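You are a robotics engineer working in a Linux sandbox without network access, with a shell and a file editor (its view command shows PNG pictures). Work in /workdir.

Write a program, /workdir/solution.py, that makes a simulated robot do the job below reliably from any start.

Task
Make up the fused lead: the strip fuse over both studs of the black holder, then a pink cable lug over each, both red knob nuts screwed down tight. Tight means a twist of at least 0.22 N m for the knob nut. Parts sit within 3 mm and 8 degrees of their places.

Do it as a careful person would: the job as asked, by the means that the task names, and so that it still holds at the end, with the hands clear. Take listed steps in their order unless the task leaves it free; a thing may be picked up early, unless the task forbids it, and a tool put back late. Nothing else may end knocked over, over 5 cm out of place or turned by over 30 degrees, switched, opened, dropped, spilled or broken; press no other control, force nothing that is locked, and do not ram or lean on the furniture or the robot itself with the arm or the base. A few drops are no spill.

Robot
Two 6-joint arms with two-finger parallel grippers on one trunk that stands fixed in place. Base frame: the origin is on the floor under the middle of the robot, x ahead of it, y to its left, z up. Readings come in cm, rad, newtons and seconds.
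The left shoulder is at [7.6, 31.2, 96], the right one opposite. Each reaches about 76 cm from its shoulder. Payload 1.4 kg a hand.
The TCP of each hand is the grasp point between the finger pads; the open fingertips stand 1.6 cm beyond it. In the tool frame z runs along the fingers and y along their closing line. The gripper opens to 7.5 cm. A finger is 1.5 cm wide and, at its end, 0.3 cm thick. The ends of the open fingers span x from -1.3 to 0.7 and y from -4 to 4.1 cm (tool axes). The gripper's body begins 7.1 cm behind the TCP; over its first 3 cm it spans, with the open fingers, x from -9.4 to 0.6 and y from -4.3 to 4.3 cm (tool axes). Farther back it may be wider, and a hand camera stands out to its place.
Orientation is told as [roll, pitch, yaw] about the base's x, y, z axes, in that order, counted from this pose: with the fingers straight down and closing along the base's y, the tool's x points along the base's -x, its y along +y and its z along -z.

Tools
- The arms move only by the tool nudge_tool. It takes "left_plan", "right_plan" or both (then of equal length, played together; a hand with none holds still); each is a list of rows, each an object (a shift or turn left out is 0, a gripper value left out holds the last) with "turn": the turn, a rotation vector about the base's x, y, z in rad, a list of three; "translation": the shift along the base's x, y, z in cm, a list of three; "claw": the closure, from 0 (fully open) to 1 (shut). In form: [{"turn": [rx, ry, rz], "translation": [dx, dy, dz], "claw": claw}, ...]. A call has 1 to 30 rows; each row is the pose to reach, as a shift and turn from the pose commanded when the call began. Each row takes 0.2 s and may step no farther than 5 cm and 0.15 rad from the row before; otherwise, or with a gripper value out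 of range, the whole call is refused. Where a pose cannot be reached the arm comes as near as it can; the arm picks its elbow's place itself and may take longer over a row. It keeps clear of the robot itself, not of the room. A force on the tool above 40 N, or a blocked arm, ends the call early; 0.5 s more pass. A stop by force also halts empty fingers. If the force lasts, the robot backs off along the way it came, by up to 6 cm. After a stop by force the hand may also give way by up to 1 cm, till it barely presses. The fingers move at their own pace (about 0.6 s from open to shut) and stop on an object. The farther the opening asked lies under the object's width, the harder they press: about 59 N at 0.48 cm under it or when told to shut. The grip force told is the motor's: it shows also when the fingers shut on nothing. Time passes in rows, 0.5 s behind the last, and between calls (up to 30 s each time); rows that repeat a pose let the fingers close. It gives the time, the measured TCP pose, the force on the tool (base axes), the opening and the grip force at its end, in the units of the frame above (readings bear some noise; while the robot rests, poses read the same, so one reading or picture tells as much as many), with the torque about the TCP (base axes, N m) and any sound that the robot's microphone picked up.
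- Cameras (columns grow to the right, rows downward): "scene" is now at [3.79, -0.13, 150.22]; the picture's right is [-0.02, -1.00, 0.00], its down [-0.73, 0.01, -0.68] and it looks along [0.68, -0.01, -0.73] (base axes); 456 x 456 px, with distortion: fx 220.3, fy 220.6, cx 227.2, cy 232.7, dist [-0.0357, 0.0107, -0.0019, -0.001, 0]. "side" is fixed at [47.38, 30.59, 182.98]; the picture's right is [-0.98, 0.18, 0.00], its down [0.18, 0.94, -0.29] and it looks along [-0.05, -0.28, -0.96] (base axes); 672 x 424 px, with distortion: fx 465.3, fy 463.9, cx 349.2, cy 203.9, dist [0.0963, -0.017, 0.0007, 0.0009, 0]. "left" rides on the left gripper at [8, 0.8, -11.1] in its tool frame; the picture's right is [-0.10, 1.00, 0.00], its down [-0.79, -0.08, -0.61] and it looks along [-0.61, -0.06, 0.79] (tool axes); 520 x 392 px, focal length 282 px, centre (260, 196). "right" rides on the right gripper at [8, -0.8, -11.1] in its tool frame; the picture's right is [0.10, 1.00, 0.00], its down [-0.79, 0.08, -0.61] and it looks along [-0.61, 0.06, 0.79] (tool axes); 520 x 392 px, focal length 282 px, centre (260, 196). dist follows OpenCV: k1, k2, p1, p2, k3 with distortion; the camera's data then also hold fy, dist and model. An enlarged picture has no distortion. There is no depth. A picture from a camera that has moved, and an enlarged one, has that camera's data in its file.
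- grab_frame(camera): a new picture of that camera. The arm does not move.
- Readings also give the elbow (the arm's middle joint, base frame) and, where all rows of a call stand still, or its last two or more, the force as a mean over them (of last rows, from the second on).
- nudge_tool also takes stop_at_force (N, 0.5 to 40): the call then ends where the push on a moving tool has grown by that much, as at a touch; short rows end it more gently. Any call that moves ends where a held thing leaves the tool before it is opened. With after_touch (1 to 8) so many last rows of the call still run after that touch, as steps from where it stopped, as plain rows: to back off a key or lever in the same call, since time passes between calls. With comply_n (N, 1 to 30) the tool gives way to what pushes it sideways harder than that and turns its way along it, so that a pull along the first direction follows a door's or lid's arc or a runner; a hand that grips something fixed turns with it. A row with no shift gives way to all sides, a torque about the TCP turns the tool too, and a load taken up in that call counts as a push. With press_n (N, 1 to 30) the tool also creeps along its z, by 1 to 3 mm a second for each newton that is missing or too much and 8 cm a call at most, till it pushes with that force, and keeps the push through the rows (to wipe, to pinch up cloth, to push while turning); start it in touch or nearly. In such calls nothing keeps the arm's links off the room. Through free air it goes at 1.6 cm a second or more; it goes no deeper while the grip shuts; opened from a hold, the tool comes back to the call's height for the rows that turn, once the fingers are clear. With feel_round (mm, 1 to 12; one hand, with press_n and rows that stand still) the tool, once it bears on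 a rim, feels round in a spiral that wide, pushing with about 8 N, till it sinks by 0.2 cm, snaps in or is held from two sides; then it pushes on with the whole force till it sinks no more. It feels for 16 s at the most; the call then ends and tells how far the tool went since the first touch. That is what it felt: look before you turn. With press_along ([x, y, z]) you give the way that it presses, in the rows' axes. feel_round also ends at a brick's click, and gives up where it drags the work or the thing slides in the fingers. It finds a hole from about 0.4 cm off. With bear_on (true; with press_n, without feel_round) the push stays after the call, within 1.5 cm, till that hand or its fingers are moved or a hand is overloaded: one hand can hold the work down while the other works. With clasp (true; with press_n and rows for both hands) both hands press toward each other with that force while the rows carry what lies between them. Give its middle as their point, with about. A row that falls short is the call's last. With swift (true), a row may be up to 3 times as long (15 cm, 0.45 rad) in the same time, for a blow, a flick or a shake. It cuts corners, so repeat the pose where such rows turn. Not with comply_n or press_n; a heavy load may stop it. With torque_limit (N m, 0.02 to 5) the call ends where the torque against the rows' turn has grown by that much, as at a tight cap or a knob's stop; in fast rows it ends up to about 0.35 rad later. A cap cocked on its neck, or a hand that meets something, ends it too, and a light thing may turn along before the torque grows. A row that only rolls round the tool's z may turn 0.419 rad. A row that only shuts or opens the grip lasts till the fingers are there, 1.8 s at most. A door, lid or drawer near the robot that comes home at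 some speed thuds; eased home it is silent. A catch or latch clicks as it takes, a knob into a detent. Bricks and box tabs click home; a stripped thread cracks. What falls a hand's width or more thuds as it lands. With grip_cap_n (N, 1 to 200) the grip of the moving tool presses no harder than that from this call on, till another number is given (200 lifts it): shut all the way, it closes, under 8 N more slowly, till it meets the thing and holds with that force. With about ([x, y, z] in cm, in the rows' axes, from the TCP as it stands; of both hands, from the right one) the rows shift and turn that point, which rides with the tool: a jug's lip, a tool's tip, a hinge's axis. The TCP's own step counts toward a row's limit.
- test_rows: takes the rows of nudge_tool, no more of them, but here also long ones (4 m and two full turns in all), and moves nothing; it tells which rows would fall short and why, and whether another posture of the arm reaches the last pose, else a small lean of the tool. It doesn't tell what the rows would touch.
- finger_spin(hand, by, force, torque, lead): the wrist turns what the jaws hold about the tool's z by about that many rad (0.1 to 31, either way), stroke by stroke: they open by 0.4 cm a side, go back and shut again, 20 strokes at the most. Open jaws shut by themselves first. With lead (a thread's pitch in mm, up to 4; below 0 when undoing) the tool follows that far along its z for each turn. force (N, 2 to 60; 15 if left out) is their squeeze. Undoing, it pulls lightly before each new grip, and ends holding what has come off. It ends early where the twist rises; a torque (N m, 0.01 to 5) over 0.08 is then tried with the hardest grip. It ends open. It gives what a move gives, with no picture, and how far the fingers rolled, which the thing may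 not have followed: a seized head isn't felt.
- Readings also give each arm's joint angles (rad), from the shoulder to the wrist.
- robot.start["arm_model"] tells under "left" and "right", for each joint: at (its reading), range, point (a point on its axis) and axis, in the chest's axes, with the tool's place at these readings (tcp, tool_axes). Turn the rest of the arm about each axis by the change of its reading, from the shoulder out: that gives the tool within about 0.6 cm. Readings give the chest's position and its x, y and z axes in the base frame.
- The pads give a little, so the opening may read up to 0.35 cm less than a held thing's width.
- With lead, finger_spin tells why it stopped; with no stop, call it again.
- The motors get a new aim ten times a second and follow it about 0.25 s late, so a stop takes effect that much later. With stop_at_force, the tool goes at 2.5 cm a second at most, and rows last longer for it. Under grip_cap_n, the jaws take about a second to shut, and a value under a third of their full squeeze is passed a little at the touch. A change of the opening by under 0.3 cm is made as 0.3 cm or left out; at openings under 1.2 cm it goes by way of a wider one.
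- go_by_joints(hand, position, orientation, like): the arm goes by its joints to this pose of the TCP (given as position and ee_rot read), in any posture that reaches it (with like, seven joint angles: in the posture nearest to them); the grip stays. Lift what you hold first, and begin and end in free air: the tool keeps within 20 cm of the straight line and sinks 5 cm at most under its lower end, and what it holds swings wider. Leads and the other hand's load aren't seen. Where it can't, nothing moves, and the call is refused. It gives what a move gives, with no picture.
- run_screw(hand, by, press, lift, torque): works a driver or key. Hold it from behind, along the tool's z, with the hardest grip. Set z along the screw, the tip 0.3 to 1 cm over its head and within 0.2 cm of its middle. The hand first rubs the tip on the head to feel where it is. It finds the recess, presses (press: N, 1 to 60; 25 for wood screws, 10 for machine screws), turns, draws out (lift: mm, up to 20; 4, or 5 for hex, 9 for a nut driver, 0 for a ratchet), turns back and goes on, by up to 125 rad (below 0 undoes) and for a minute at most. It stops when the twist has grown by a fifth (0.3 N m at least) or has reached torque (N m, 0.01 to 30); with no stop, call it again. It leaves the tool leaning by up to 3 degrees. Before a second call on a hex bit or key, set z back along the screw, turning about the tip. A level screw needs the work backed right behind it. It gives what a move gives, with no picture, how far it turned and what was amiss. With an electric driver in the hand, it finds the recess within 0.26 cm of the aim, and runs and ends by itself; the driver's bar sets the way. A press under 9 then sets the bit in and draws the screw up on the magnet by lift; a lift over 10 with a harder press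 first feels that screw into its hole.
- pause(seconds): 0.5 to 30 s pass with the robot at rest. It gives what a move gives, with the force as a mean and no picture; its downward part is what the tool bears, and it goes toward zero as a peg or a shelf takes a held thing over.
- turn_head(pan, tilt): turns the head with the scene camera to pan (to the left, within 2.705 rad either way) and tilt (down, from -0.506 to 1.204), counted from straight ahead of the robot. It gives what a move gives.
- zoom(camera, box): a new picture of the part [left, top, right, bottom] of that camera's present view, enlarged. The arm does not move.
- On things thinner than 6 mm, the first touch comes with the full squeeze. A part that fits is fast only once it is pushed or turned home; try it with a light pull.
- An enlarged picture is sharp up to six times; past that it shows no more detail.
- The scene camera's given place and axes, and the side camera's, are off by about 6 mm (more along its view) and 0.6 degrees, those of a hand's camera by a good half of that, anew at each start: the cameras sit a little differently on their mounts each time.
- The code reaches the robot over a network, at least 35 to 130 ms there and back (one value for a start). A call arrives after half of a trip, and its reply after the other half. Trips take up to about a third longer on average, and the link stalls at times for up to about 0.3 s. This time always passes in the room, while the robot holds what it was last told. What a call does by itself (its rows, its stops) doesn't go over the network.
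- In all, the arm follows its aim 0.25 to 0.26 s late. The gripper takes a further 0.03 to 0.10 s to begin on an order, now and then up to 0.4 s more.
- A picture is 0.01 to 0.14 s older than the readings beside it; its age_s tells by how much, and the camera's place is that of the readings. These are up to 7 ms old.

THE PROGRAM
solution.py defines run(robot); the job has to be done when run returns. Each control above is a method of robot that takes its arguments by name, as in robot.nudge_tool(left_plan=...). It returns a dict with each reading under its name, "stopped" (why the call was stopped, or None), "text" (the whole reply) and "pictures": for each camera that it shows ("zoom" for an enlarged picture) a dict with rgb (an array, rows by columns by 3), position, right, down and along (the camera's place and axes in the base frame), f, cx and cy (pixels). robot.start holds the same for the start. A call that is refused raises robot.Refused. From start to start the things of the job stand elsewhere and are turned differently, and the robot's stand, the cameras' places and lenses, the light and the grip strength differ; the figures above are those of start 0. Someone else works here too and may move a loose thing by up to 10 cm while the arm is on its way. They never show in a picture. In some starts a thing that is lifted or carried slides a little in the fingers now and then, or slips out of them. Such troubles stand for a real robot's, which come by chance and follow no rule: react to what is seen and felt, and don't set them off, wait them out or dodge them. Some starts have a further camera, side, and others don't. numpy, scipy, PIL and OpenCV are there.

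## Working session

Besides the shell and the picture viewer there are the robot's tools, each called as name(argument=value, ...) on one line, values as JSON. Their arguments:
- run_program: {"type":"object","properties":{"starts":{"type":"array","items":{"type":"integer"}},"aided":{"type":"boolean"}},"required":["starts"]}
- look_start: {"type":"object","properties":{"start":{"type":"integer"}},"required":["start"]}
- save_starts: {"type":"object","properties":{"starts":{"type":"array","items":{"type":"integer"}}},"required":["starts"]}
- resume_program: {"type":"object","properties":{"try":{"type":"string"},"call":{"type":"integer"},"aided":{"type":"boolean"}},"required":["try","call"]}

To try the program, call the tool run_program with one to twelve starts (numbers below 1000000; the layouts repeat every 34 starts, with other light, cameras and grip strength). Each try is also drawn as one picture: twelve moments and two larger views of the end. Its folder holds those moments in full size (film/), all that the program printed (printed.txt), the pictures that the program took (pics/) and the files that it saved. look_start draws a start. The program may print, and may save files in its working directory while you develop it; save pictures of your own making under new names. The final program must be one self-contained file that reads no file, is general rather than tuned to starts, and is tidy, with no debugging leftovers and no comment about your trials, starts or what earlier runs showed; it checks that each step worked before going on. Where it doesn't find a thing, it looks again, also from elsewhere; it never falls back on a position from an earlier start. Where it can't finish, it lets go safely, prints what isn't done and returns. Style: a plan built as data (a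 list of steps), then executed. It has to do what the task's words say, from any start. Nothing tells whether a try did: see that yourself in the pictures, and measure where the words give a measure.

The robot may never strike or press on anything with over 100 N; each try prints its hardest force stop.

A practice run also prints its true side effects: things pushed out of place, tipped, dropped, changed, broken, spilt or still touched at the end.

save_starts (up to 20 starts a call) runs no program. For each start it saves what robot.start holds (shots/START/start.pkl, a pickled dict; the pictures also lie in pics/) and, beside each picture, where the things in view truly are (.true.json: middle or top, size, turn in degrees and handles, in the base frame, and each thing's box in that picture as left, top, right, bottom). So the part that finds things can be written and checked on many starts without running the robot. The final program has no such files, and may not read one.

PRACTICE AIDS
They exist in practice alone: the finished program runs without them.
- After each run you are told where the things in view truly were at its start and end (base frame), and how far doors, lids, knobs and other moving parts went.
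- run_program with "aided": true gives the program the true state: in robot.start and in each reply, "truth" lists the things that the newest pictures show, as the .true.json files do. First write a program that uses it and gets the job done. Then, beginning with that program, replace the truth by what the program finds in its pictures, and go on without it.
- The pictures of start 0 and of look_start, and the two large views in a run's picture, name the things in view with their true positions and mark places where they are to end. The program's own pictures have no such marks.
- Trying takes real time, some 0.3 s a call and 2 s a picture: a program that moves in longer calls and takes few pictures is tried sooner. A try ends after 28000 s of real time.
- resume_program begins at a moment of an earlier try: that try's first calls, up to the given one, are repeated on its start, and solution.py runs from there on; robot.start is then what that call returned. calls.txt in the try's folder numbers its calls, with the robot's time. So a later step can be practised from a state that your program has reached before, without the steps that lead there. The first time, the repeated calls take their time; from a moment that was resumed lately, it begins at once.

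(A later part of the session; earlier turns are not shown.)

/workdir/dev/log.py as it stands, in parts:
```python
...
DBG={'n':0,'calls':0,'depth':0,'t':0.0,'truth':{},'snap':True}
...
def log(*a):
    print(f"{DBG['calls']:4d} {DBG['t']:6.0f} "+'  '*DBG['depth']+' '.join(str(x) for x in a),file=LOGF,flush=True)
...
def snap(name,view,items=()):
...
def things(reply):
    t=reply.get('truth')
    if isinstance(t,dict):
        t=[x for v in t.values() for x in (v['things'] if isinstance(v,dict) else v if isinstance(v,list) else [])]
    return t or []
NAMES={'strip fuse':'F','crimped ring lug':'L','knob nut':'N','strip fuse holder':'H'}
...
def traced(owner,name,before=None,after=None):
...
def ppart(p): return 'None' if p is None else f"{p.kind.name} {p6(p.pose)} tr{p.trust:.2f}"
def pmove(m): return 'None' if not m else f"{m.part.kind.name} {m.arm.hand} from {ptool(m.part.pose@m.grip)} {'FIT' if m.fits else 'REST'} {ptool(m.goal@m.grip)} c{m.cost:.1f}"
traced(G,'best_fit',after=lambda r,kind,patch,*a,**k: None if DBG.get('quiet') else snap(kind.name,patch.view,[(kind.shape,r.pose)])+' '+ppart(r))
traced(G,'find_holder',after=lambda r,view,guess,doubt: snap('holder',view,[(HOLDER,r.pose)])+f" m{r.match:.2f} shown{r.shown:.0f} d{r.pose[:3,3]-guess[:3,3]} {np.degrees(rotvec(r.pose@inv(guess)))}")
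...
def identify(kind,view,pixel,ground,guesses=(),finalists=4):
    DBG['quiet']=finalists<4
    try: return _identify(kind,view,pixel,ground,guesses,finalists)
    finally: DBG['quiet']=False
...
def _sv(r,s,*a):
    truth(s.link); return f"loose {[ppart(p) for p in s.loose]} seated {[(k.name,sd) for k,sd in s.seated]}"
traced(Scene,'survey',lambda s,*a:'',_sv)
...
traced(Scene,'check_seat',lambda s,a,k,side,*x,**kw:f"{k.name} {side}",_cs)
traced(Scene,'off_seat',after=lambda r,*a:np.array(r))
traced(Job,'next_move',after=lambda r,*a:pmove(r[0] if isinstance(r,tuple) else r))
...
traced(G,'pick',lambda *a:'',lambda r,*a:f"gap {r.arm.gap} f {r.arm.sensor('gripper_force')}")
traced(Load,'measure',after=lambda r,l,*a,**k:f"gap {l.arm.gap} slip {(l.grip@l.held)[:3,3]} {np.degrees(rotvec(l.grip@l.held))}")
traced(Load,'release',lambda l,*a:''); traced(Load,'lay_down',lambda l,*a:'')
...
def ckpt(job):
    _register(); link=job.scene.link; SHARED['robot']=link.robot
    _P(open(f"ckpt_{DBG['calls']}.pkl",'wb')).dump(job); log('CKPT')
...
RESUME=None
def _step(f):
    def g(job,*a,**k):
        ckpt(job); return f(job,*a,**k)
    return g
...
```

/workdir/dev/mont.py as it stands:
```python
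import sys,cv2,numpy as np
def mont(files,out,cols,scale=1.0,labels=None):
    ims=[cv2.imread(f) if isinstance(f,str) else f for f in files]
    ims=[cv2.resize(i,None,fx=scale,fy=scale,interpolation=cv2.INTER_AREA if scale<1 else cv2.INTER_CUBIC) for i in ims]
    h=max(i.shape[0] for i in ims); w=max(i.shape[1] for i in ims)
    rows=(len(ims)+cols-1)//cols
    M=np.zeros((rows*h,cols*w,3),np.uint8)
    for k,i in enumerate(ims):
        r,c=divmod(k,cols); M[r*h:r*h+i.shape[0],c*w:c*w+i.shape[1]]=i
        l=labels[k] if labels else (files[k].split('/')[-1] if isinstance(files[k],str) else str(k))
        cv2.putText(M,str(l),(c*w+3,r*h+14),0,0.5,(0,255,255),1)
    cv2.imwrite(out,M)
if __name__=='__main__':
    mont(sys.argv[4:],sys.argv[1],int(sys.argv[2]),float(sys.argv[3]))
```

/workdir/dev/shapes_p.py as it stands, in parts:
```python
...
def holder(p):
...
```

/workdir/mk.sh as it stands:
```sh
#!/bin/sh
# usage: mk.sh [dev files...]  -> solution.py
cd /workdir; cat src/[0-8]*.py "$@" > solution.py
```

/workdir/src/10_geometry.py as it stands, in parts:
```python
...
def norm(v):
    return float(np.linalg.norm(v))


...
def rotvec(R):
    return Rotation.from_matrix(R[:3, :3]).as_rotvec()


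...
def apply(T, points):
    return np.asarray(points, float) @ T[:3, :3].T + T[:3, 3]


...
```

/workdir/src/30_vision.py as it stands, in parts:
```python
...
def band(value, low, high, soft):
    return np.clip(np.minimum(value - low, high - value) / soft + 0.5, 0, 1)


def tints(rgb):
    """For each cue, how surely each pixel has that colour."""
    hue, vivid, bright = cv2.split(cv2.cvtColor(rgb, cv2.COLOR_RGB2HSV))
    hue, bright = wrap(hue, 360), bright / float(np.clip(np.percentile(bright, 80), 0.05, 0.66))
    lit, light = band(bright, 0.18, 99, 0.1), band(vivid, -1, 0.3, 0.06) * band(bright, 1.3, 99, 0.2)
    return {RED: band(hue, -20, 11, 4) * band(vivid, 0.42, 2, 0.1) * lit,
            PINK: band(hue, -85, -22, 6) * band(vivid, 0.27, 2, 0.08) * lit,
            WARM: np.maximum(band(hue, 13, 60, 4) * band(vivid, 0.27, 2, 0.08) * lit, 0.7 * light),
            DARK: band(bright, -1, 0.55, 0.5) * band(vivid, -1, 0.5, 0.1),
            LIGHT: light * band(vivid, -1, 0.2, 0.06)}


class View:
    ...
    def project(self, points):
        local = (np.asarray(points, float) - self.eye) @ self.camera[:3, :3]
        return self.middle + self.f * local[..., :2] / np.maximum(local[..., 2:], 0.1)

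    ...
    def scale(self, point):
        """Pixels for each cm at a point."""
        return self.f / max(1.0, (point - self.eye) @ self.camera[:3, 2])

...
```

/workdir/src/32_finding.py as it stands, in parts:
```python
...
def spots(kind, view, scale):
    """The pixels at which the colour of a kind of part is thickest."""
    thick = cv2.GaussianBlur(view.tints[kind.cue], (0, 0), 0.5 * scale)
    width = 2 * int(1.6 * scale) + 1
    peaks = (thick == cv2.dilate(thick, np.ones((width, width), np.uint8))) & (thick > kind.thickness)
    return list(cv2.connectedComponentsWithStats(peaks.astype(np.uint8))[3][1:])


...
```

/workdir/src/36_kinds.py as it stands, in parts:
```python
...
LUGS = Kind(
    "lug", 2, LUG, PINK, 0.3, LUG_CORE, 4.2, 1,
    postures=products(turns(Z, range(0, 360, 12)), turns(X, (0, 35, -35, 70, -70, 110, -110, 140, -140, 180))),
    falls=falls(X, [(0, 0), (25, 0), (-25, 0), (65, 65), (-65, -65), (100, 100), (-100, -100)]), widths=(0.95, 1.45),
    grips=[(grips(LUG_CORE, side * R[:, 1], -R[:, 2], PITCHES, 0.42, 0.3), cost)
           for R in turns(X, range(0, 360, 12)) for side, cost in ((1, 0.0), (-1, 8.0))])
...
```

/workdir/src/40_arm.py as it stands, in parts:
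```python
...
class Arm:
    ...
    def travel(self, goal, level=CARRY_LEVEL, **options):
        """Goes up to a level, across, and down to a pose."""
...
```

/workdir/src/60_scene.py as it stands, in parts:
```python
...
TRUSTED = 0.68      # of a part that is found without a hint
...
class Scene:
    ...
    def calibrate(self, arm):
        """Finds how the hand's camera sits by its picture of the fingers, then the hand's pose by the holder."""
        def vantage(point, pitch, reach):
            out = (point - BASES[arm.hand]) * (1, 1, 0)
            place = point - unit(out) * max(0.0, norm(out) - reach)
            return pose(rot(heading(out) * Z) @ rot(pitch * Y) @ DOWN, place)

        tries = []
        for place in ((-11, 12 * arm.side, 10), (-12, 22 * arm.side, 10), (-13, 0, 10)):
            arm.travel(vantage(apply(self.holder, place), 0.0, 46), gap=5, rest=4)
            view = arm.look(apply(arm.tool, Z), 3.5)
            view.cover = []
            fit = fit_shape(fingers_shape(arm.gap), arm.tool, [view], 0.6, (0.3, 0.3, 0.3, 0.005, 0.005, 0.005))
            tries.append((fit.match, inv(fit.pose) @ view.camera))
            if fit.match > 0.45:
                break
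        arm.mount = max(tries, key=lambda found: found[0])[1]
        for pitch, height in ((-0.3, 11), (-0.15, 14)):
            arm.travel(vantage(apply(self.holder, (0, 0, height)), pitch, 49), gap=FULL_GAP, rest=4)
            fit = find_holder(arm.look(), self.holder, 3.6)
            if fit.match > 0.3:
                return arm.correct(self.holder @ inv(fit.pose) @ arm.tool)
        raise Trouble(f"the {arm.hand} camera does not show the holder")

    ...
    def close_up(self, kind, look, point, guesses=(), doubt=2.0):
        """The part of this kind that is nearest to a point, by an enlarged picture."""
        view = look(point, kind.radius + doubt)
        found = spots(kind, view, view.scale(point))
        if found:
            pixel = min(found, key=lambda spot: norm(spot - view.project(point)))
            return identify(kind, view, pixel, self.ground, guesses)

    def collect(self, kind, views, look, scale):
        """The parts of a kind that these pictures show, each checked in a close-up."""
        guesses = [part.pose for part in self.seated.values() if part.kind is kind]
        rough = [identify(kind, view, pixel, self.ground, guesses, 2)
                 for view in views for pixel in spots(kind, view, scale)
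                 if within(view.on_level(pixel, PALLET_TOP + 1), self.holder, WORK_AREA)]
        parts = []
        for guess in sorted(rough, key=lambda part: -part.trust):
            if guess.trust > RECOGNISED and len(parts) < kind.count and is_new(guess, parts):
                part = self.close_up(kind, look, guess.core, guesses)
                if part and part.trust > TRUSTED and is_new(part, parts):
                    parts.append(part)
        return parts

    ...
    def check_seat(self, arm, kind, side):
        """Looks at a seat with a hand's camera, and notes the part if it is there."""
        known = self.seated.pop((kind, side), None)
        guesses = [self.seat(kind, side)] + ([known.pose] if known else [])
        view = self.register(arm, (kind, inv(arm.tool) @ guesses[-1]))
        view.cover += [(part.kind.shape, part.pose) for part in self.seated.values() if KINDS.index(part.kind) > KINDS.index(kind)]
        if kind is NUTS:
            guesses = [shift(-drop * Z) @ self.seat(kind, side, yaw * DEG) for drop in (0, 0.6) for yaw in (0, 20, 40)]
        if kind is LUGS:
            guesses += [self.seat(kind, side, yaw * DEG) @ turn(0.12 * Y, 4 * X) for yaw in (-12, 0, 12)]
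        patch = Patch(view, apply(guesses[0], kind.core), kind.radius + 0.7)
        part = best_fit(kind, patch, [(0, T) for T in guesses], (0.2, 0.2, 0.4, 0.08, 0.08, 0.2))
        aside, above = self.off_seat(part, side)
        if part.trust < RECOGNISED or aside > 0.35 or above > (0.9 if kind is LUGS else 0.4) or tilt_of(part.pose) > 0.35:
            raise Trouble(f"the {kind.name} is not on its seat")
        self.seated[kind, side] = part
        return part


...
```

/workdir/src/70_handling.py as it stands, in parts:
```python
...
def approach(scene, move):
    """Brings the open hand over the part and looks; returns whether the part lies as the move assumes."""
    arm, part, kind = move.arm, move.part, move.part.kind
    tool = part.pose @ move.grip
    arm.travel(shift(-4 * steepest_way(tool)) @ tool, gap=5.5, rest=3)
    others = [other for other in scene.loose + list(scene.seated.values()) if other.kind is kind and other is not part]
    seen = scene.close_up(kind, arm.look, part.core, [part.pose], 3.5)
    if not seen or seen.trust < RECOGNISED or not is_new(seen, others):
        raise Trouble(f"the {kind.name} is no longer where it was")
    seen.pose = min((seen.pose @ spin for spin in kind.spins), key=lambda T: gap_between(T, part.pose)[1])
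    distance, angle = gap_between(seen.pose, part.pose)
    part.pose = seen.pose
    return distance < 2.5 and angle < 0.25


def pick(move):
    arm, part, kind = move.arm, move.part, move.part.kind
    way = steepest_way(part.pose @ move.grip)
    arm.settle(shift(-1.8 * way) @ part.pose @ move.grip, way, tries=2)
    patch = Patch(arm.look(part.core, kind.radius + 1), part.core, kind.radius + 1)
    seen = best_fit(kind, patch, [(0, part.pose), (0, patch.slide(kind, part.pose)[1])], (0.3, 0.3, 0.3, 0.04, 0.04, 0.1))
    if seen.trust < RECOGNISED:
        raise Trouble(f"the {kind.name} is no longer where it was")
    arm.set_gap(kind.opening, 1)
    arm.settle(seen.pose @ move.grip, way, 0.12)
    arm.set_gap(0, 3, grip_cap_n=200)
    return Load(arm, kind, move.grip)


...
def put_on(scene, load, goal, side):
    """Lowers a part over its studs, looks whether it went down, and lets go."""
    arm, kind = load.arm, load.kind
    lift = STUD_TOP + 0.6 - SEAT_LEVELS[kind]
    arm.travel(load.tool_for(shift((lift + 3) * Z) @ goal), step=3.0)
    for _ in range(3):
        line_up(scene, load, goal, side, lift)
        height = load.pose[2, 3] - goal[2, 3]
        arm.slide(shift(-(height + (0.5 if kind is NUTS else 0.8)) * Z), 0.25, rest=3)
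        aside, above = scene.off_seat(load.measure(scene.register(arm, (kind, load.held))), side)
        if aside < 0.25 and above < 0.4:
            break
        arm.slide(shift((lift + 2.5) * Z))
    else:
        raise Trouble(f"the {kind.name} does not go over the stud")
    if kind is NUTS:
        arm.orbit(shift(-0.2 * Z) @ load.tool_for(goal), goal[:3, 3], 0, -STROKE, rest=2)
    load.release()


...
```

```bash
cd /workdir && python3 - <<'EOF'
import re
def sub(f,a,b):
    s=open(f).read(); assert s.count(a)==1,(f,a,s.count(a)); open(f,'w').write(s.replace(a,b))
sub('src/30_vision.py',"band(bright, 1.3, 99, 0.2)","band(bright, 1.22, 99, 0.3)")
sub('src/60_scene.py','''        found = spots(kind, view, view.scale(point))
        if found:
            pixel = min(found, key=lambda spot: norm(spot - view.project(point)))
            return identify(kind, view, pixel, self.ground, guesses)
''','''        expected, parts = view.project(point), []
        for pixel in sorted(spots(kind, view, view.scale(point)), key=lambda spot: norm(spot - expected))[:2] + [expected]:
            parts.append(identify(kind, view, pixel, self.ground, guesses))
            if parts[-1].trust > TRUSTED:
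                break
        return max(parts, key=lambda part: part.trust)
''')
sub('src/60_scene.py',"if part and part.trust > TRUSTED","if part.trust > TRUSTED")
sub('src/70_handling.py',"if not seen or seen.trust","if seen.trust")
sub('src/60_scene.py',"for pitch, height in ((-0.3, 11), (-0.15, 14)):\n            arm.travel(vantage(apply(self.holder, (0, 0, height)), pitch, 49)","for pitch, place in ((-0.15, (-3, 2 * arm.side, 11)), (0, (-2, 0, 14))):\n            arm.travel(vantage(apply(self.holder, place), pitch, 46)")
EOF
cat > dev/sub.py <<'EOF'
def sub(f,a,b):
    f='/workdir/'+f; s=open(f).read(); assert s.count(a)==1,(f,a[:60],s.count(a)); open(f,'w').write(s.replace(a,b))
EOF
./mk.sh dev/log.py
```

```text
(no output)
```

run_program(starts=[58], aided=true)

```text
start 58: the program ran to its end; ended at 1101 s after 666 calls; force stops 0; side effects: none; picture: runs/022_start58/film.png
truly, at the start (base frame, cm): strip fuse middle [44.5, -17.0, 80.9], turned -90.0 degrees; crimped ring lug middle [36.7, 3.0, 80.0], turned 90.0 degrees; crimped ring lug middle [32.9, -16.2, 80.0], turned 30.0 degrees; knob nut middle [39.3, 20.5, 80.6], turned -43.0 degrees; knob nut middle [27.1, 5.3, 80.6], turned 32.0 degrees; short power cable middle [36.8, 14.0, 79.9]; fused lead pallet middle [37.0, 2.0, 79.1], turned -90.0 degrees; short power cable middle [42.4, -10.6, 79.9]; strip fuse holder middle [42.5, 2.0, 81.3], turned -90.0 degrees; direction switch middle [61.1, 24.1, 82.6], slid to 0.0 (shut 0.0, open 0.9); electric screwdriver middle [61.5, 23.8, 80.2], turned -83.0 degrees
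truly, at the end (base frame, cm): strip fuse middle [42.6, 2.0, 82.2], turned -90.0 degrees; crimped ring lug middle [35.2, 6.4, 80.0], turned -95.0 degrees; crimped ring lug middle [42.5, 6.8, 82.9], turned 90.0 degrees; knob nut middle [31.3, 14.1, 80.6], turned 89.0 degrees; knob nut middle [27.1, 5.3, 80.6], turned 32.0 degrees
truly, parts that move: direction switch slides from 0 (shut) to 9 (open) mm: 0 at the start, 0 to 0 on the way, 0 at the end; screwdriver trigger turns from 0 (shut) to 6 (open) degrees: -0 at the start, -0 to -0 on the way, -0 at the end; torque ring turns from -60 (shut) to 60 (open) degrees: -0 at the start, -0 to -0 on the way, -0 at the end; screwdriver bit turns from 0 (shut) to 360 (open) degrees: -0 at the start, -0 to -0 on the way, -0 at the end; air screwdriver bit turns from 0 (shut) to 360 (open) degrees: -0 at the start, -0 to -0 on the way, -0 at the end
put a lug over the right stud: the lug does not go over the stud
put a lug over the right stud: the lug is not on its seat
put a lug over the right stud: the lug does not go over the stud
put a lug over the right stud: the lug does not go over the stud
put a lug over the right stud: the lug does not go over the stud
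put a lug over the right stud: the lug does not go over the stud
Not done: put a lug over the right stud; start a nut on the left stud; start a nut on the right stud; screw the left nut down tight; screw the right nut down tight
[calls 666 time 1101 real 1465]
```

```bash
cd /workdir/runs/022_start58 && grep -v "survey -> loose" log.txt | sed -n 14,150p | cut -c1-190
```

```text
  24     46     best_fit -> d005 lug [ 33.19 -17.82  79.33] y30 t1 tr1.00
  25     46     best_fit -> d006 nut [41.13 20.12 79.54] y18 t3 tr0.95
  26     46     best_fit -> d007 nut [28.73  4.74 79.58] y31 t2 tr0.84
  26     46   truth F[44.5,-17.0,80.9]y-90t0 L[36.7,3.0,80.0]y90t0 L[32.9,-16.2,80.0]y30t0 N[39.3,20.5,80.6]y-43t0 N[27.1,5.3,80.6]y32t0
  26     46   next_move -> fuse right from [ 46.29 -18.02  82.45] lean8 side-3 x89cam FIT [44.49  1.21 83.54] lean10 side0 x90cam c1.0
  26     46   approach fuse right from [ 46.29 -18.02  82.45] lean8 side-3 x89cam FIT [44.49  1.21 83.54] lean10 side0 x90cam c1.0
  28     56     best_fit -> d008 fuse [ 46.75 -17.75  80.32] y-0 t1 tr0.79
  28     56   approach -> True
  28     56   pick 
  30     60     settle -> right miss [ 0.06  0.   -0.09] 0.1
  31     60     best_fit -> d009 fuse [ 46.93 -17.97  80.34] y-0 t1 tr0.60
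  38     72     settle -> right miss [ 0.05 -0.04  0.05] 0.2
  39     73   pick -> gap 2.18 f 59.3
  41     76   best_fit -> d010 fuse [ 45.88 -18.42  82.8 ] y-1 t4 tr0.65
  41     76   best_fit -> d011 fuse [ 45.88 -18.42  82.79] y-1 t5 tr0.68
  41     76   measure -> gap 2.18 slip [-0.01  0.02 -0.17] [0.12 1.09 0.15]
  41     76   put_on 
  42     80     line_up 
  44     84       settle -> right miss [ 0.01 -0.    0.04] 0.3
  45     84       find_holder -> d012 m0.54 shown63 d[ 0.23 -0.14  0.15] [ 0.27  1.02 -0.47]
  45     84       best_fit -> d013 fuse [44.18  1.58 84.78] y0 t2 tr0.64
  45     84       best_fit -> d014 fuse [44.18  1.58 84.79] y0 t2 tr0.67
  45     84       measure -> gap 2.18 slip [-0.   -0.01 -0.13] [-0.35  0.34  0.17]
  49     91       settle -> right miss [-0.01 -0.02 -0.15] 0.3
  50     91       find_holder -> d015 m0.58 shown67 d[ 0.02 -0.06  0.  ] [-0.29 -0.41  0.07]
  50     91       best_fit -> d016 fuse [44.48  1.41 83.76] y-0 t1 tr0.66
  50     91       best_fit -> d017 fuse [44.48  1.41 83.76] y-0 t1 tr0.69
  50     91       measure -> gap 2.18 slip [-0.   -0.04 -0.09] [-0.13  0.58  0.17]
  50     91       off_seat -> [0.03 2.13]
  52     95     find_holder -> d018 m0.51 shown70 d[-0.02  0.06 -0.07] [-0.18  0.02 -0.03]
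  52     95     best_fit -> d019 fuse [44.55  1.41 81.95] y-0 t1 tr0.65
  52     95     best_fit -> d020 fuse [44.55  1.41 81.95] y-0 t1 tr0.68
  52     95     measure -> gap 2.18 slip [-0.   -0.02 -0.07] [-0.14  0.83  0.11]
  52     95     off_seat -> [0.08 0.35]
  52     95     release 
  56    101   check_seat fuse 0
  57    101     find_holder -> d021 m0.55 shown79 d[-0.01  0.01  0.07] [0.26 0.16 0.05]
  57    101     best_fit -> d022 fuse [44.54  1.39 81.82] y-0 t1 tr0.70
  57    101     off_seat -> [0.08 0.2 ]
  57    101   truth F[42.5,2.0,82.2]y-90t0 L[36.7,3.0,80.0]y90t0 L[32.9,-16.2,80.0]y30t0 N[39.3,20.5,80.6]y-43t0 N[27.1,5.3,80.6]y32t0 H[42.5,2.0,81.3]y-90t0
  57    101   off_seat -> [0.08 0.2 ]
  57    101   check_seat -> [0.08 0.2 ]
  57    101 CKPT
  57    101 fit ['lug', 1]
  57    101   survey 
  62    109     best_fit -> d023 fuse [44.26  1.45 82.16] y-0 t3 tr0.97
  63    109     best_fit -> d024 lug [38.63  0.71 79.36] y90 t1 tr1.03
  64    109     best_fit -> d025 lug [ 33.18 -17.82  79.34] y30 t1 tr1.01
  65    109     best_fit -> d026 nut [41.13 20.13 79.54] y19 t3 tr0.95
  66    109     best_fit -> d027 nut [28.74  4.75 79.58] y-27 t2 tr0.84
  66    109   truth F[42.5,2.0,82.2]y-90t0 L[36.7,3.0,80.0]y90t0 L[32.9,-16.2,80.0]y30t0 N[39.3,20.5,80.6]y-43t0 N[27.1,5.3,80.6]y32t0
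  66    109   next_move -> nut left from [41.05 20.02 82.51] lean3 side1 x-101body REST [33.49 13.43 82.37] lean0 side0 x30body c2.4
  66    109   approach nut left from [41.05 20.02 82.51] lean3 side1 x-101body REST [33.49 13.43 82.37] lean0 side0 x30body c2.4
  68    120     best_fit -> d028 nut [41.45 20.15 79.44] y17 t1 tr0.94
  68    120   approach -> True
  68    120   pick 
  72    127     settle -> left miss [-0.01  0.04 -0.1 ] 0.5
  73    127     best_fit -> d029 nut [41.49 20.06 79.34] y17 t1 tr0.88
  76    132     settle -> left miss [-0.05 -0.05 -0.02] 0.4
  77    133   pick -> gap 2.65 f 60.1
  79    136   best_fit -> d030 nut [40.46 20.39 82.35] y17 t4 tr0.85
  79    136   measure -> gap 2.65 slip [-0.05 -0.04 -0.08] [0.18 0.87 0.16]
  79    136   lay_down 
  82    145     settle -> left miss [0.01 0.11 0.03] 0.4
  82    145     release 
  85    150   survey 
  89    155     best_fit -> d031 fuse [44.28  1.45 82.13] y-1 t3 tr0.97
  90    155     best_fit -> d032 lug [38.63  0.71 79.36] y90 t1 tr1.03
  91    155     best_fit -> d033 lug [ 33.18 -17.82  79.34] y30 t1 tr1.00
  92    155     best_fit -> d034 nut [32.99 13.59 79.6 ] y29 t1 tr0.96
  93    155     best_fit -> d035 nut [28.74  4.74 79.59] y32 t2 tr0.83
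  93    155   truth F[42.5,2.0,82.2]y-90t0 L[36.7,3.0,80.0]y90t0 L[32.9,-16.2,80.0]y30t0 N[31.3,14.1,80.6]y89t0 N[27.1,5.3,80.6]y32t0
  93    155   next_move -> lug right from [ 35.49 -16.52  81.22] lean20 side1 x30cam FIT [44.49  7.13 83.67] lean20 side0 x90cam c0.7
  93    155   approach lug right from [ 35.49 -16.52  81.22] lean20 side1 x30cam FIT [44.49  7.13 83.67] lean20 side0 x90cam c0.7
  95    165     best_fit -> d036 lug [ 33.62 -17.37  78.97] y31 t1 tr0.99
  95    165   approach -> True
  95    165   pick 
  99    172     settle -> right miss [-0.1  -0.12 -0.03] 0.4
 100    172     best_fit -> d037 lug [ 33.69 -17.51  78.89] y30 t1 tr0.88
 103    177     settle -> right miss [-0.07  0.04  0.05] 0.1
 104    178   pick -> gap 1.13 f 60.0
 106    181   best_fit -> d038 lug [ 32.6  -17.97  82.22] y30 t2 tr0.81
 106    181   measure -> gap 1.13 slip [ 0.02  0.01 -0.02] [0.   0.2  0.08]
 106    181   put_on 
 107    185     line_up 
 111    192       settle -> right miss [-0.04  0.02  0.01] 0.3
 112    192       find_holder -> d039 m0.62 shown32 d[-0.02  0.1   0.14] [0.43 0.15 0.03]
 112    192       best_fit -> d040 lug [44.46  4.41 84.73] y90 t0 tr0.80
 112    192       measure -> gap 1.13 slip [-0.02  0.02  0.01] [-0.09 -0.02 -0.13]
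 116    200       settle -> right miss [ 0.03  0.06 -0.1 ] 0.3
 117    200       find_holder -> d041 m0.62 shown33 d[ 0.01 -0.02  0.03] [-0.18 -0.11 -0.04]
 117    200       best_fit -> d042 lug [44.52  4.51 83.81] y90 t0 tr0.81
 117    200       measure -> gap 1.13 slip [-0.06  0.01  0.08] [0.25 0.51 0.05]
 117    200       off_seat -> [0.04 2.02]
 119    203     find_holder -> d043 m0.62 shown34 d[-0.    0.06 -0.03] [0.02 0.04 0.08]
 119    203     best_fit -> d044 lug [44.46  4.51 81.83] y89 t1 tr0.75
 119    203     best_fit -> d045 lug [44.48  4.32 82.03] y89 t3 tr0.79
 119    203     measure -> gap 1.13 slip [-0.24  0.03  0.37] [ 1.39  3.4  -0.74]
 119    203     off_seat -> [0.16 0.25]
 119    203     release 
 123    209   check_seat lug 1
 124    209     find_holder -> d046 m0.59 shown31 d[-0.03 -0.12 -0.03] [ 0.18  0.04 -0.07]
 124    209     best_fit -> d047 lug [44.52  4.45 82.46] y90 t9 tr0.85
 124    209     off_seat -> [0.05 0.67]
 124    209   truth F[42.5,2.0,82.2]y-90t0 L[36.7,3.0,80.0]y90t0 L[42.5,6.8,82.9]y90t8 N[31.3,14.1,80.6]y89t0 N[27.1,5.3,80.6]y32t0 H[42.5,2.0,81.3]y-90t0
 124    209   off_seat -> [0.05 0.67]
 124    209   check_seat -> [0.05 0.67]
 124    209 CKPT
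 124    209 fit ['lug', -1]
 124    209   survey 
 129    218     best_fit -> d048 lug [38.63  0.71 79.36] y90 t1 tr1.03
 130    218     best_fit -> d049 lug [44.5   4.49 82.46] y90 t9 tr0.90
 131    218     best_fit -> d050 nut [32.99 13.6  79.6 ] y30 t1 tr0.96
 132    218     best_fit -> d051 nut [28.74  4.74 79.58] y32 t2 tr0.84
 132    218   truth F[42.5,2.0,82.2]y-90t0 L[36.7,3.0,80.0]y90t0 L[42.5,6.8,82.9]y90t8 N[31.3,14.1,80.6]y89t0 N[27.1,5.3,80.6]y32t0
 132    218   next_move -> lug right from [38.65  3.83 81.18] lean1 side0 x90body FIT [45.03 -4.67 83.65] lean0 side0 x-80body c2.5
 132    218   approach lug right from [38.65  3.83 81.18] lean1 side0 x90body FIT [45.03 -4.67 83.65] lean0 side0 x-80body c2.5
 135    229     best_fit -> d052 lug [38.6   0.78 78.95] y90 t2 tr0.99
 135    229   approach -> True
 135    229   pick 
 139    236     settle -> right miss [0.13 0.07 0.09] 0.5
 140    236     best_fit -> d053 lug [38.63  0.91 78.94] y90 t0 tr0.92
 143    241     settle -> right miss [-0.08  0.05  0.02] 0.3
 144    242   pick -> gap 1.15 f 60.1
 146    245   best_fit -> d054 lug [38.42  0.65 83.12] y90 t1 tr0.88
 146    245   measure -> gap 1.15 slip [-0.01  0.01  0.01] [-1.08  0.48 -0.17]
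 146    245   put_on 
 147    252     line_up 
 153    262       settle -> right miss [-0.01 -0.04  0.01] 0.1
 154    262       find_holder -> d055 m0.68 shown43 d[ 0.28 -0.12 -0.12] [ 0.04 -0.8  -0.08]
 154    262       best_fit -> d056 lug [44.26 -1.45 85.16] y-80 t2 tr0.86
 154    262       measure -> gap 1.15 slip [-0.08  0.01  0.15] [-0.9   1.71 -0.36]
 158    270       settle -> right miss [ 0.04 -0.02 -0.01] 0.2
 159    270       find_holder -> d057 m0.69 shown40 d[-0.01  0.07 -0.03] [-0.14  0.35  0.04]
 159    270       best_fit -> d058 lug [44.5  -1.7  83.94] y-80 t1 tr0.85
 159    270       measure -> gap 1.15 slip [-0.1  -0.    0.22] [-0.72  2.53 -0.11]
 159    270       off_seat -> [0.08 2.16]
```

```bash
cd /workdir/runs/022_start58 && grep -v "survey -> loose" log.txt | sed -n 151,330p | grep -v "settle\|find_holder" | cut -c1-170 | head -110
```

```text
 166    280       best_fit -> d060 lug [44.51 -1.45 83.94] y-80 t0 tr0.83
 166    280       measure -> gap 1.15 slip [-0.11  0.    0.27] [-1.08  2.96 -0.43]
 166    280       off_seat -> [0.16 2.16]
 171    287       best_fit -> d062 lug [44.54 -1.61 83.87] y-80 t1 tr0.83
 171    287       measure -> gap 1.15 slip [-0.13  0.    0.3 ] [-1.42  3.18 -0.53]
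 171    287       off_seat -> [0.05 2.08]
 173    291     best_fit -> d064 lug [44.56 -1.67 82.38] y-80 t1 tr0.83
 173    291     measure -> gap 1.15 slip [-0.16  0.    0.37] [-1.42  3.42 -0.55]
 173    291     off_seat -> [0.09 0.6 ]
 174    295     line_up 
 179    302       best_fit -> d066 lug [44.58 -1.55 84.73] y-80 t0 tr0.82
 179    302       measure -> gap 1.15 slip [-0.13 -0.    0.3 ] [-1.38  3.59 -0.32]
 184    309       best_fit -> d068 lug [44.45 -1.55 83.83] y-80 t0 tr0.85
 184    309       measure -> gap 1.15 slip [-0.14 -0.    0.33] [-1.35  3.62 -0.33]
 184    309       off_seat -> [0.07 2.04]
 187    312       best_fit -> d070 lug [44.44 -1.54 83.98] y-80 t0 tr0.84
 187    312       measure -> gap 1.15 slip [-0.14 -0.01  0.36] [-1.33  3.75 -0.25]
 187    312       off_seat -> [0.09 2.19]
 190    316       best_fit -> d072 lug [44.53 -1.6  83.85] y-80 t1 tr0.85
 190    316       measure -> gap 1.15 slip [-0.15 -0.01  0.37] [-0.58  3.8  -0.23]
 190    316       off_seat -> [0.04 2.06]
 192    320     best_fit -> d074 lug [44.56 -1.62 82.37] y-80 t2 tr0.84
 192    320     measure -> gap 1.15 slip [-0.18  0.    0.42] [-0.75  3.96 -0.41]
 192    320     off_seat -> [0.07 0.59]
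 193    323     line_up 
 198    330       best_fit -> d076 lug [44.54 -1.59 84.81] y-80 t0 tr0.83
 198    330       measure -> gap 1.15 slip [-0.15 -0.    0.35] [-0.69  4.02 -0.06]
 201    334       best_fit -> d078 lug [44.55 -1.67 83.82] y-80 t0 tr0.85
 201    334       measure -> gap 1.15 slip [-0.14 -0.    0.36] [-0.51  4.18 -0.1 ]
 201    334       off_seat -> [0.08 2.04]
 208    345       best_fit -> d080 lug [44.35 -1.48 83.89] y-80 t1 tr0.86
 208    345       measure -> gap 1.15 slip [-0.17 -0.01  0.39] [-0.84  4.15 -0.31]
 208    345       off_seat -> [0.2 2.1]
 215    356       best_fit -> d082 lug [44.55 -1.78 83.84] y-80 t1 tr0.84
 215    356       measure -> gap 1.15 slip [-0.16 -0.    0.38] [-0.51  4.18 -0.17]
 215    356       off_seat -> [0.18 2.05]
 220    363       best_fit -> d084 lug [44.51 -1.56 83.91] y-80 t0 tr0.84
 220    363       measure -> gap 1.15 slip [-0.17 -0.01  0.4 ] [-0.71  4.12 -0.1 ]
 220    363       off_seat -> [0.06 2.12]
 222    366     best_fit -> d086 lug [44.53 -1.58 82.34] y-80 t1 tr0.84
 222    366     measure -> gap 1.15 slip [-0.18  0.01  0.43] [-1.04  3.99 -0.66]
 222    366     off_seat -> [0.05 0.56]
 223    370     TROUBLE in put_on : the lug does not go over the stud
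 224    372   lay_down 
 227    382     release 
 230    387 clear_hands []
 236    399 CKPT
 236    399 fit ['lug', -1]
 236    399   survey 
 239    399     best_fit -> d087 lug [38.39  0.22 79.41] y89 t2 tr1.04
 240    399     best_fit -> d088 lug [44.51  4.47 82.46] y90 t10 tr0.90
 241    399     best_fit -> d089 nut [32.99 13.6  79.6 ] y30 t1 tr0.96
 242    399     best_fit -> d090 nut [28.73  4.73 79.6 ] y31 t3 tr0.83
 242    399   truth F[42.5,2.0,82.2]y-90t0 L[36.6,2.6,80.0]y89t0 L[42.5,6.8,82.9]y90t9 N[31.3,14.1,80.6]y89t0 N[27.1,5.3,80.6]y32t0
 242    399   next_move -> lug left from [38.47  3.38 81.18] lean2 side-0 x-91cam REST [36.49  9.43 81.28] lean0 side0 x60body c2.6
 242    399   approach lug left from [38.47  3.38 81.18] lean2 side-0 x-91cam REST [36.49  9.43 81.28] lean0 side0 x60body c2.6
 244    410     best_fit -> d091 lug [38.69  0.07 79.25] y89 t0 tr0.94
 244    410   approach -> True
 244    410   pick 
 249    417     best_fit -> d092 lug [38.56 -0.2  79.37] y89 t1 tr0.85
 257    431   pick -> gap 1.15 f 60.3
 259    434   best_fit -> d093 lug [37.83  0.65 81.6 ] y89 t4 tr0.78
 259    434   measure -> gap 1.15 slip [ 0.03  0.01 -0.16] [ 1.01 -0.61  0.22]
 259    434   lay_down 
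 263    445     release 
 266    449   survey 
 270    455     best_fit -> d094 lug [37.31 12.61 79.38] y-118 t1 tr1.02
 271    455     best_fit -> d095 lug [44.52  4.47 82.46] y91 t9 tr0.90
 272    455     best_fit -> d096 nut [32.99 13.6  79.6 ] y30 t1 tr0.96
 273    455     best_fit -> d097 nut [28.73  4.73 79.6 ] y31 t2 tr0.83
 273    455   truth F[42.5,2.0,82.2]y-90t0 L[34.6,11.5,80.0]y-117t0 L[42.5,6.8,82.9]y90t9 N[31.3,14.1,80.6]y89t0 N[27.1,5.3,80.6]y32t0
 273    455   next_move -> lug left from [35.95 10.03 81.21] lean9 side0 x-118cam FIT [44.49 -4.49 83.68] lean10 side0 x-90cam c0.5
 273    455   approach lug left from [35.95 10.03 81.21] lean9 side0 x-118cam FIT [44.49 -4.49 83.68] lean10 side0 x-90cam c0.5
 276    466     best_fit -> d098 lug [37.47 12.31 79.02] y-117 t2 tr0.94
 276    466   approach -> True
 276    466   pick 
 281    474     best_fit -> d099 lug [37.4  12.13 78.93] y-117 t3 tr0.84
 287    483   pick -> gap 1.15 f 60.2
 289    486   best_fit -> d100 lug [36.65 12.77 81.98] y-118 t5 tr0.84
 289    486   measure -> gap 1.15 slip [-0.06 -0.02  0.01] [-1.04  0.57 -0.07]
 289    486   put_on 
 290    490     line_up 
 297    500       best_fit -> d102 lug [44.65 -1.32 84.74] y-90 t1 tr0.79
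 297    500       measure -> gap 1.15 slip [-0.11 -0.01  0.11] [-0.57  1.63  0.01]
 300    504       best_fit -> d104 lug [44.48 -1.62 83.93] y-90 t2 tr0.79
 300    504       measure -> gap 1.15 slip [-0.16 -0.    0.19] [-0.14  2.39  0.03]
 300    504       off_seat -> [0.01 2.14]
 302    508     best_fit -> d106 lug [44.45 -1.56 81.9 ] y-90 t1 tr0.76
 302    508     best_fit -> d107 lug [44.46 -1.42 82.11] y-90 t3 tr0.80
 302    508     measure -> gap 1.15 slip [-0.38  0.01  0.52] [-1.91  4.32  0.08]
 302    508     off_seat -> [0.19 0.33]
 302    508     release 
 306    514   check_seat lug -1
 307    514     best_fit -> d109 lug [44.55 -1.52 82.69] y-92 t11 tr0.83
 307    514     off_seat -> [0.11 0.91]
 307    514     TROUBLE in check_seat : the lug is not on its seat
 307    514 clear_hands []
 312    527 CKPT
 312    527 fit ['lug', -1]
 312    527   survey 
 315    527     best_fit -> d110 lug [44.49  4.48 82.47] y90 t10 tr0.90
 316    527     best_fit -> d111 lug [44.98 -1.79 81.7 ] y-94 t6 tr0.89
 317    527     best_fit -> d112 nut [32.99 13.6  79.59] y30 t1 tr0.96
 318    527     best_fit -> d113 nut [28.73  4.72 79.59] y30 t2 tr0.83
 318    527   truth F[42.5,2.0,82.2]y-90t0 L[42.5,-2.9,82.8]y-92t8 L[42.5,6.8,82.9]y90t8 N[31.3,14.1,80.6]y89t0 N[27.1,5.3,80.6]y32t0
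 318    527   next_move -> lug left from [44.73 -4.59 83.32] lean15 side2 x-94cam FIT [44.49 -4.26 83.67] lean20 side0 x-90cam c0.6
 318    527   approach lug left from [44.73 -4.59 83.32] lean15 side2 x-94cam FIT [44.49 -4.26 83.67] lean20 side0 x-90cam c0.6
 321    538     best_fit -> d114 lug [44.67 -1.6  82.26] y-91 t8 tr0.84
 321    538   approach -> True
 321    538   pick 
```

```bash
cd /workdir/runs/022_start58 && python3 ../../dev/mont.py /tmp/m.png 3 1 d045*.jpg d062*.jpg d064*.jpg d107*.jpg d109*.jpg d111*.jpg; python3 - <<'EOF'
import json,glob
for f in sorted(glob.glob('pics/*.json'))[:0]: print(f)
print([f for f in sorted(glob.glob('pics/*'))][60:70])
EOF
sed -n 170,175p calls.txt
```

```text
['pics/079_zoom.json', 'pics/079_zoom.png', 'pics/080_zoom.json', 'pics/080_zoom.png', 'pics/081_zoom.json', 'pics/081_zoom.png', 'pics/084_zoom.json', 'pics/084_zoom.png', 'pics/090_zoom.json', 'pics/090_zoom.png']
170 287.4 s nudge_tool
171 287.5 s zoom
172 291.4 s nudge_tool
173 291.5 s zoom
174 294.8 s nudge_tool
175 296.0 s nudge_tool
```

View /tmp/m.png

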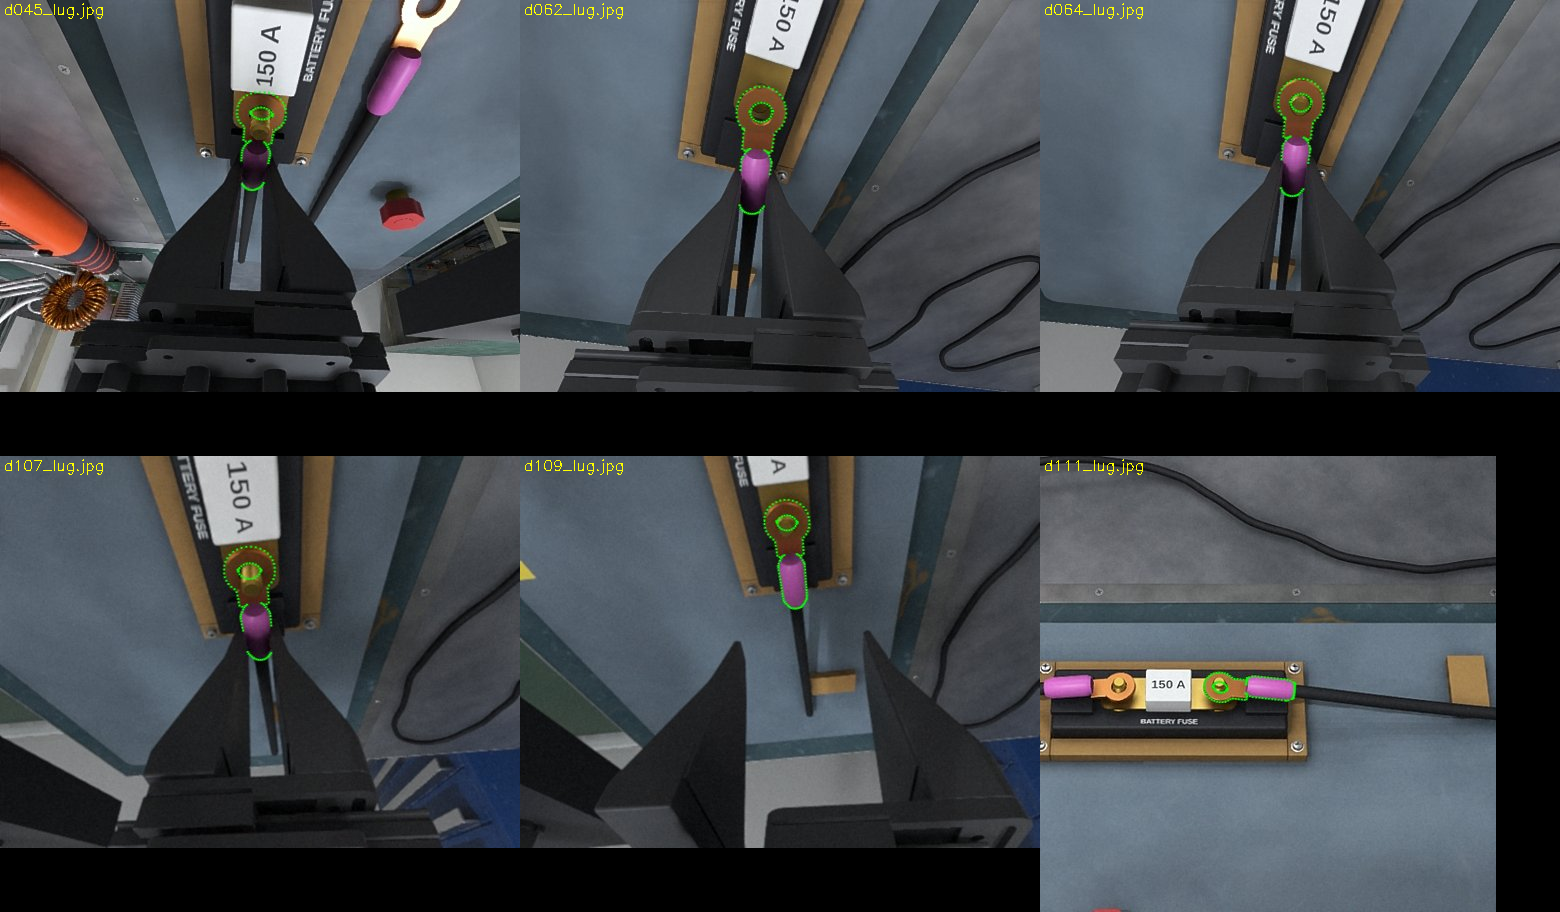

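```bash
cd /workdir
python3 - <<'EOF'
import sys; sys.path.insert(0,'dev')
from sub import sub
sub('src/70_handling.py',"if aside < 0.25 and above < 0.4:","if aside < 0.3 and above < 0.9:")
sub('src/60_scene.py',"above > (0.9 if kind is LUGS else 0.4)","above > (1.2 if kind is LUGS else 0.7)")
sub('dev/log.py','''traced(Load,'measure',after=lambda r,l,*a,**k:f"gap {l.arm.gap} slip {(l.grip@l.held)[:3,3]} {np.degrees(rotvec(l.grip@l.held))}")''',
'''CENTRE={'fuse':(0,0,.55),'lug':(1.78,0,.64),'nut':(0,0,1.2)}
def err(part):
    link=DBG['link']; sc=DBG.get('scene'); c=apply(part.pose,CENTRE[part.kind.name])
    for t in things(link.latest_any)+things(link.robot.start):
        if t['name']=='strip fuse holder': DBG['off']=np.r_[sc.holder[:2,3]-t['centre'][:2],0]
    ts=[t for t in things(link.latest_any) if NAMES.get(t['name'])==part.kind.name[0].upper()]
    if not ts or 'off' not in DBG: return ''
    t=min(ts,key=lambda t:norm(c-DBG['off']-t['centre']))
    return f" ERR{c-DBG['off']-t['centre']} true y{t['yaw']:.0f} t{t['tilt']}"
traced(Load,'measure',after=lambda r,l,*a,**k:f"gap {l.arm.gap} slip {apply(l.grip@l.held,l.kind.core)-l.kind.core} {np.degrees(rotvec(l.grip@l.held))}")''')
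sub('dev/log.py',"snap(kind.name,patch.view,[(kind.shape,r.pose)])+' '+ppart(r))","snap(kind.name,patch.view,[(kind.shape,r.pose)])+' '+ppart(r)+err(r))")
sub('dev/log.py',"        ckpt(job); return","        DBG['scene']=job.scene; ckpt(job); return")
sub('dev/log.py',"traced(Scene,'off_seat',after=lambda r,*a:np.array(r))","traced(Scene,'off_seat',after=lambda r,*a:np.array(r) if DBG['depth']>1 else None)")
sub('dev/log.py','''return f"loose {[ppart(p) for p in s.loose]} seated''','''return f"loose {[p.kind.name for p in s.loose]} seated''')
EOF
cat > dev/stop.py <<'EOF'
def _stop(job,*a):
    DBG['scene']=job.scene; ckpt(job); raise SystemExit
_r2=run
def run(robot):
    try: _r2(robot)
    except SystemExit: print('stopped for dev')
PLAN=[(r[0],_stop if r[1].__name__=='g' and i>=6 else r[1],*r[2:]) for i,r in enumerate(PLAN)]
EOF
./mk.sh dev/log.py dev/stop.py
```

```text
(no output)
```

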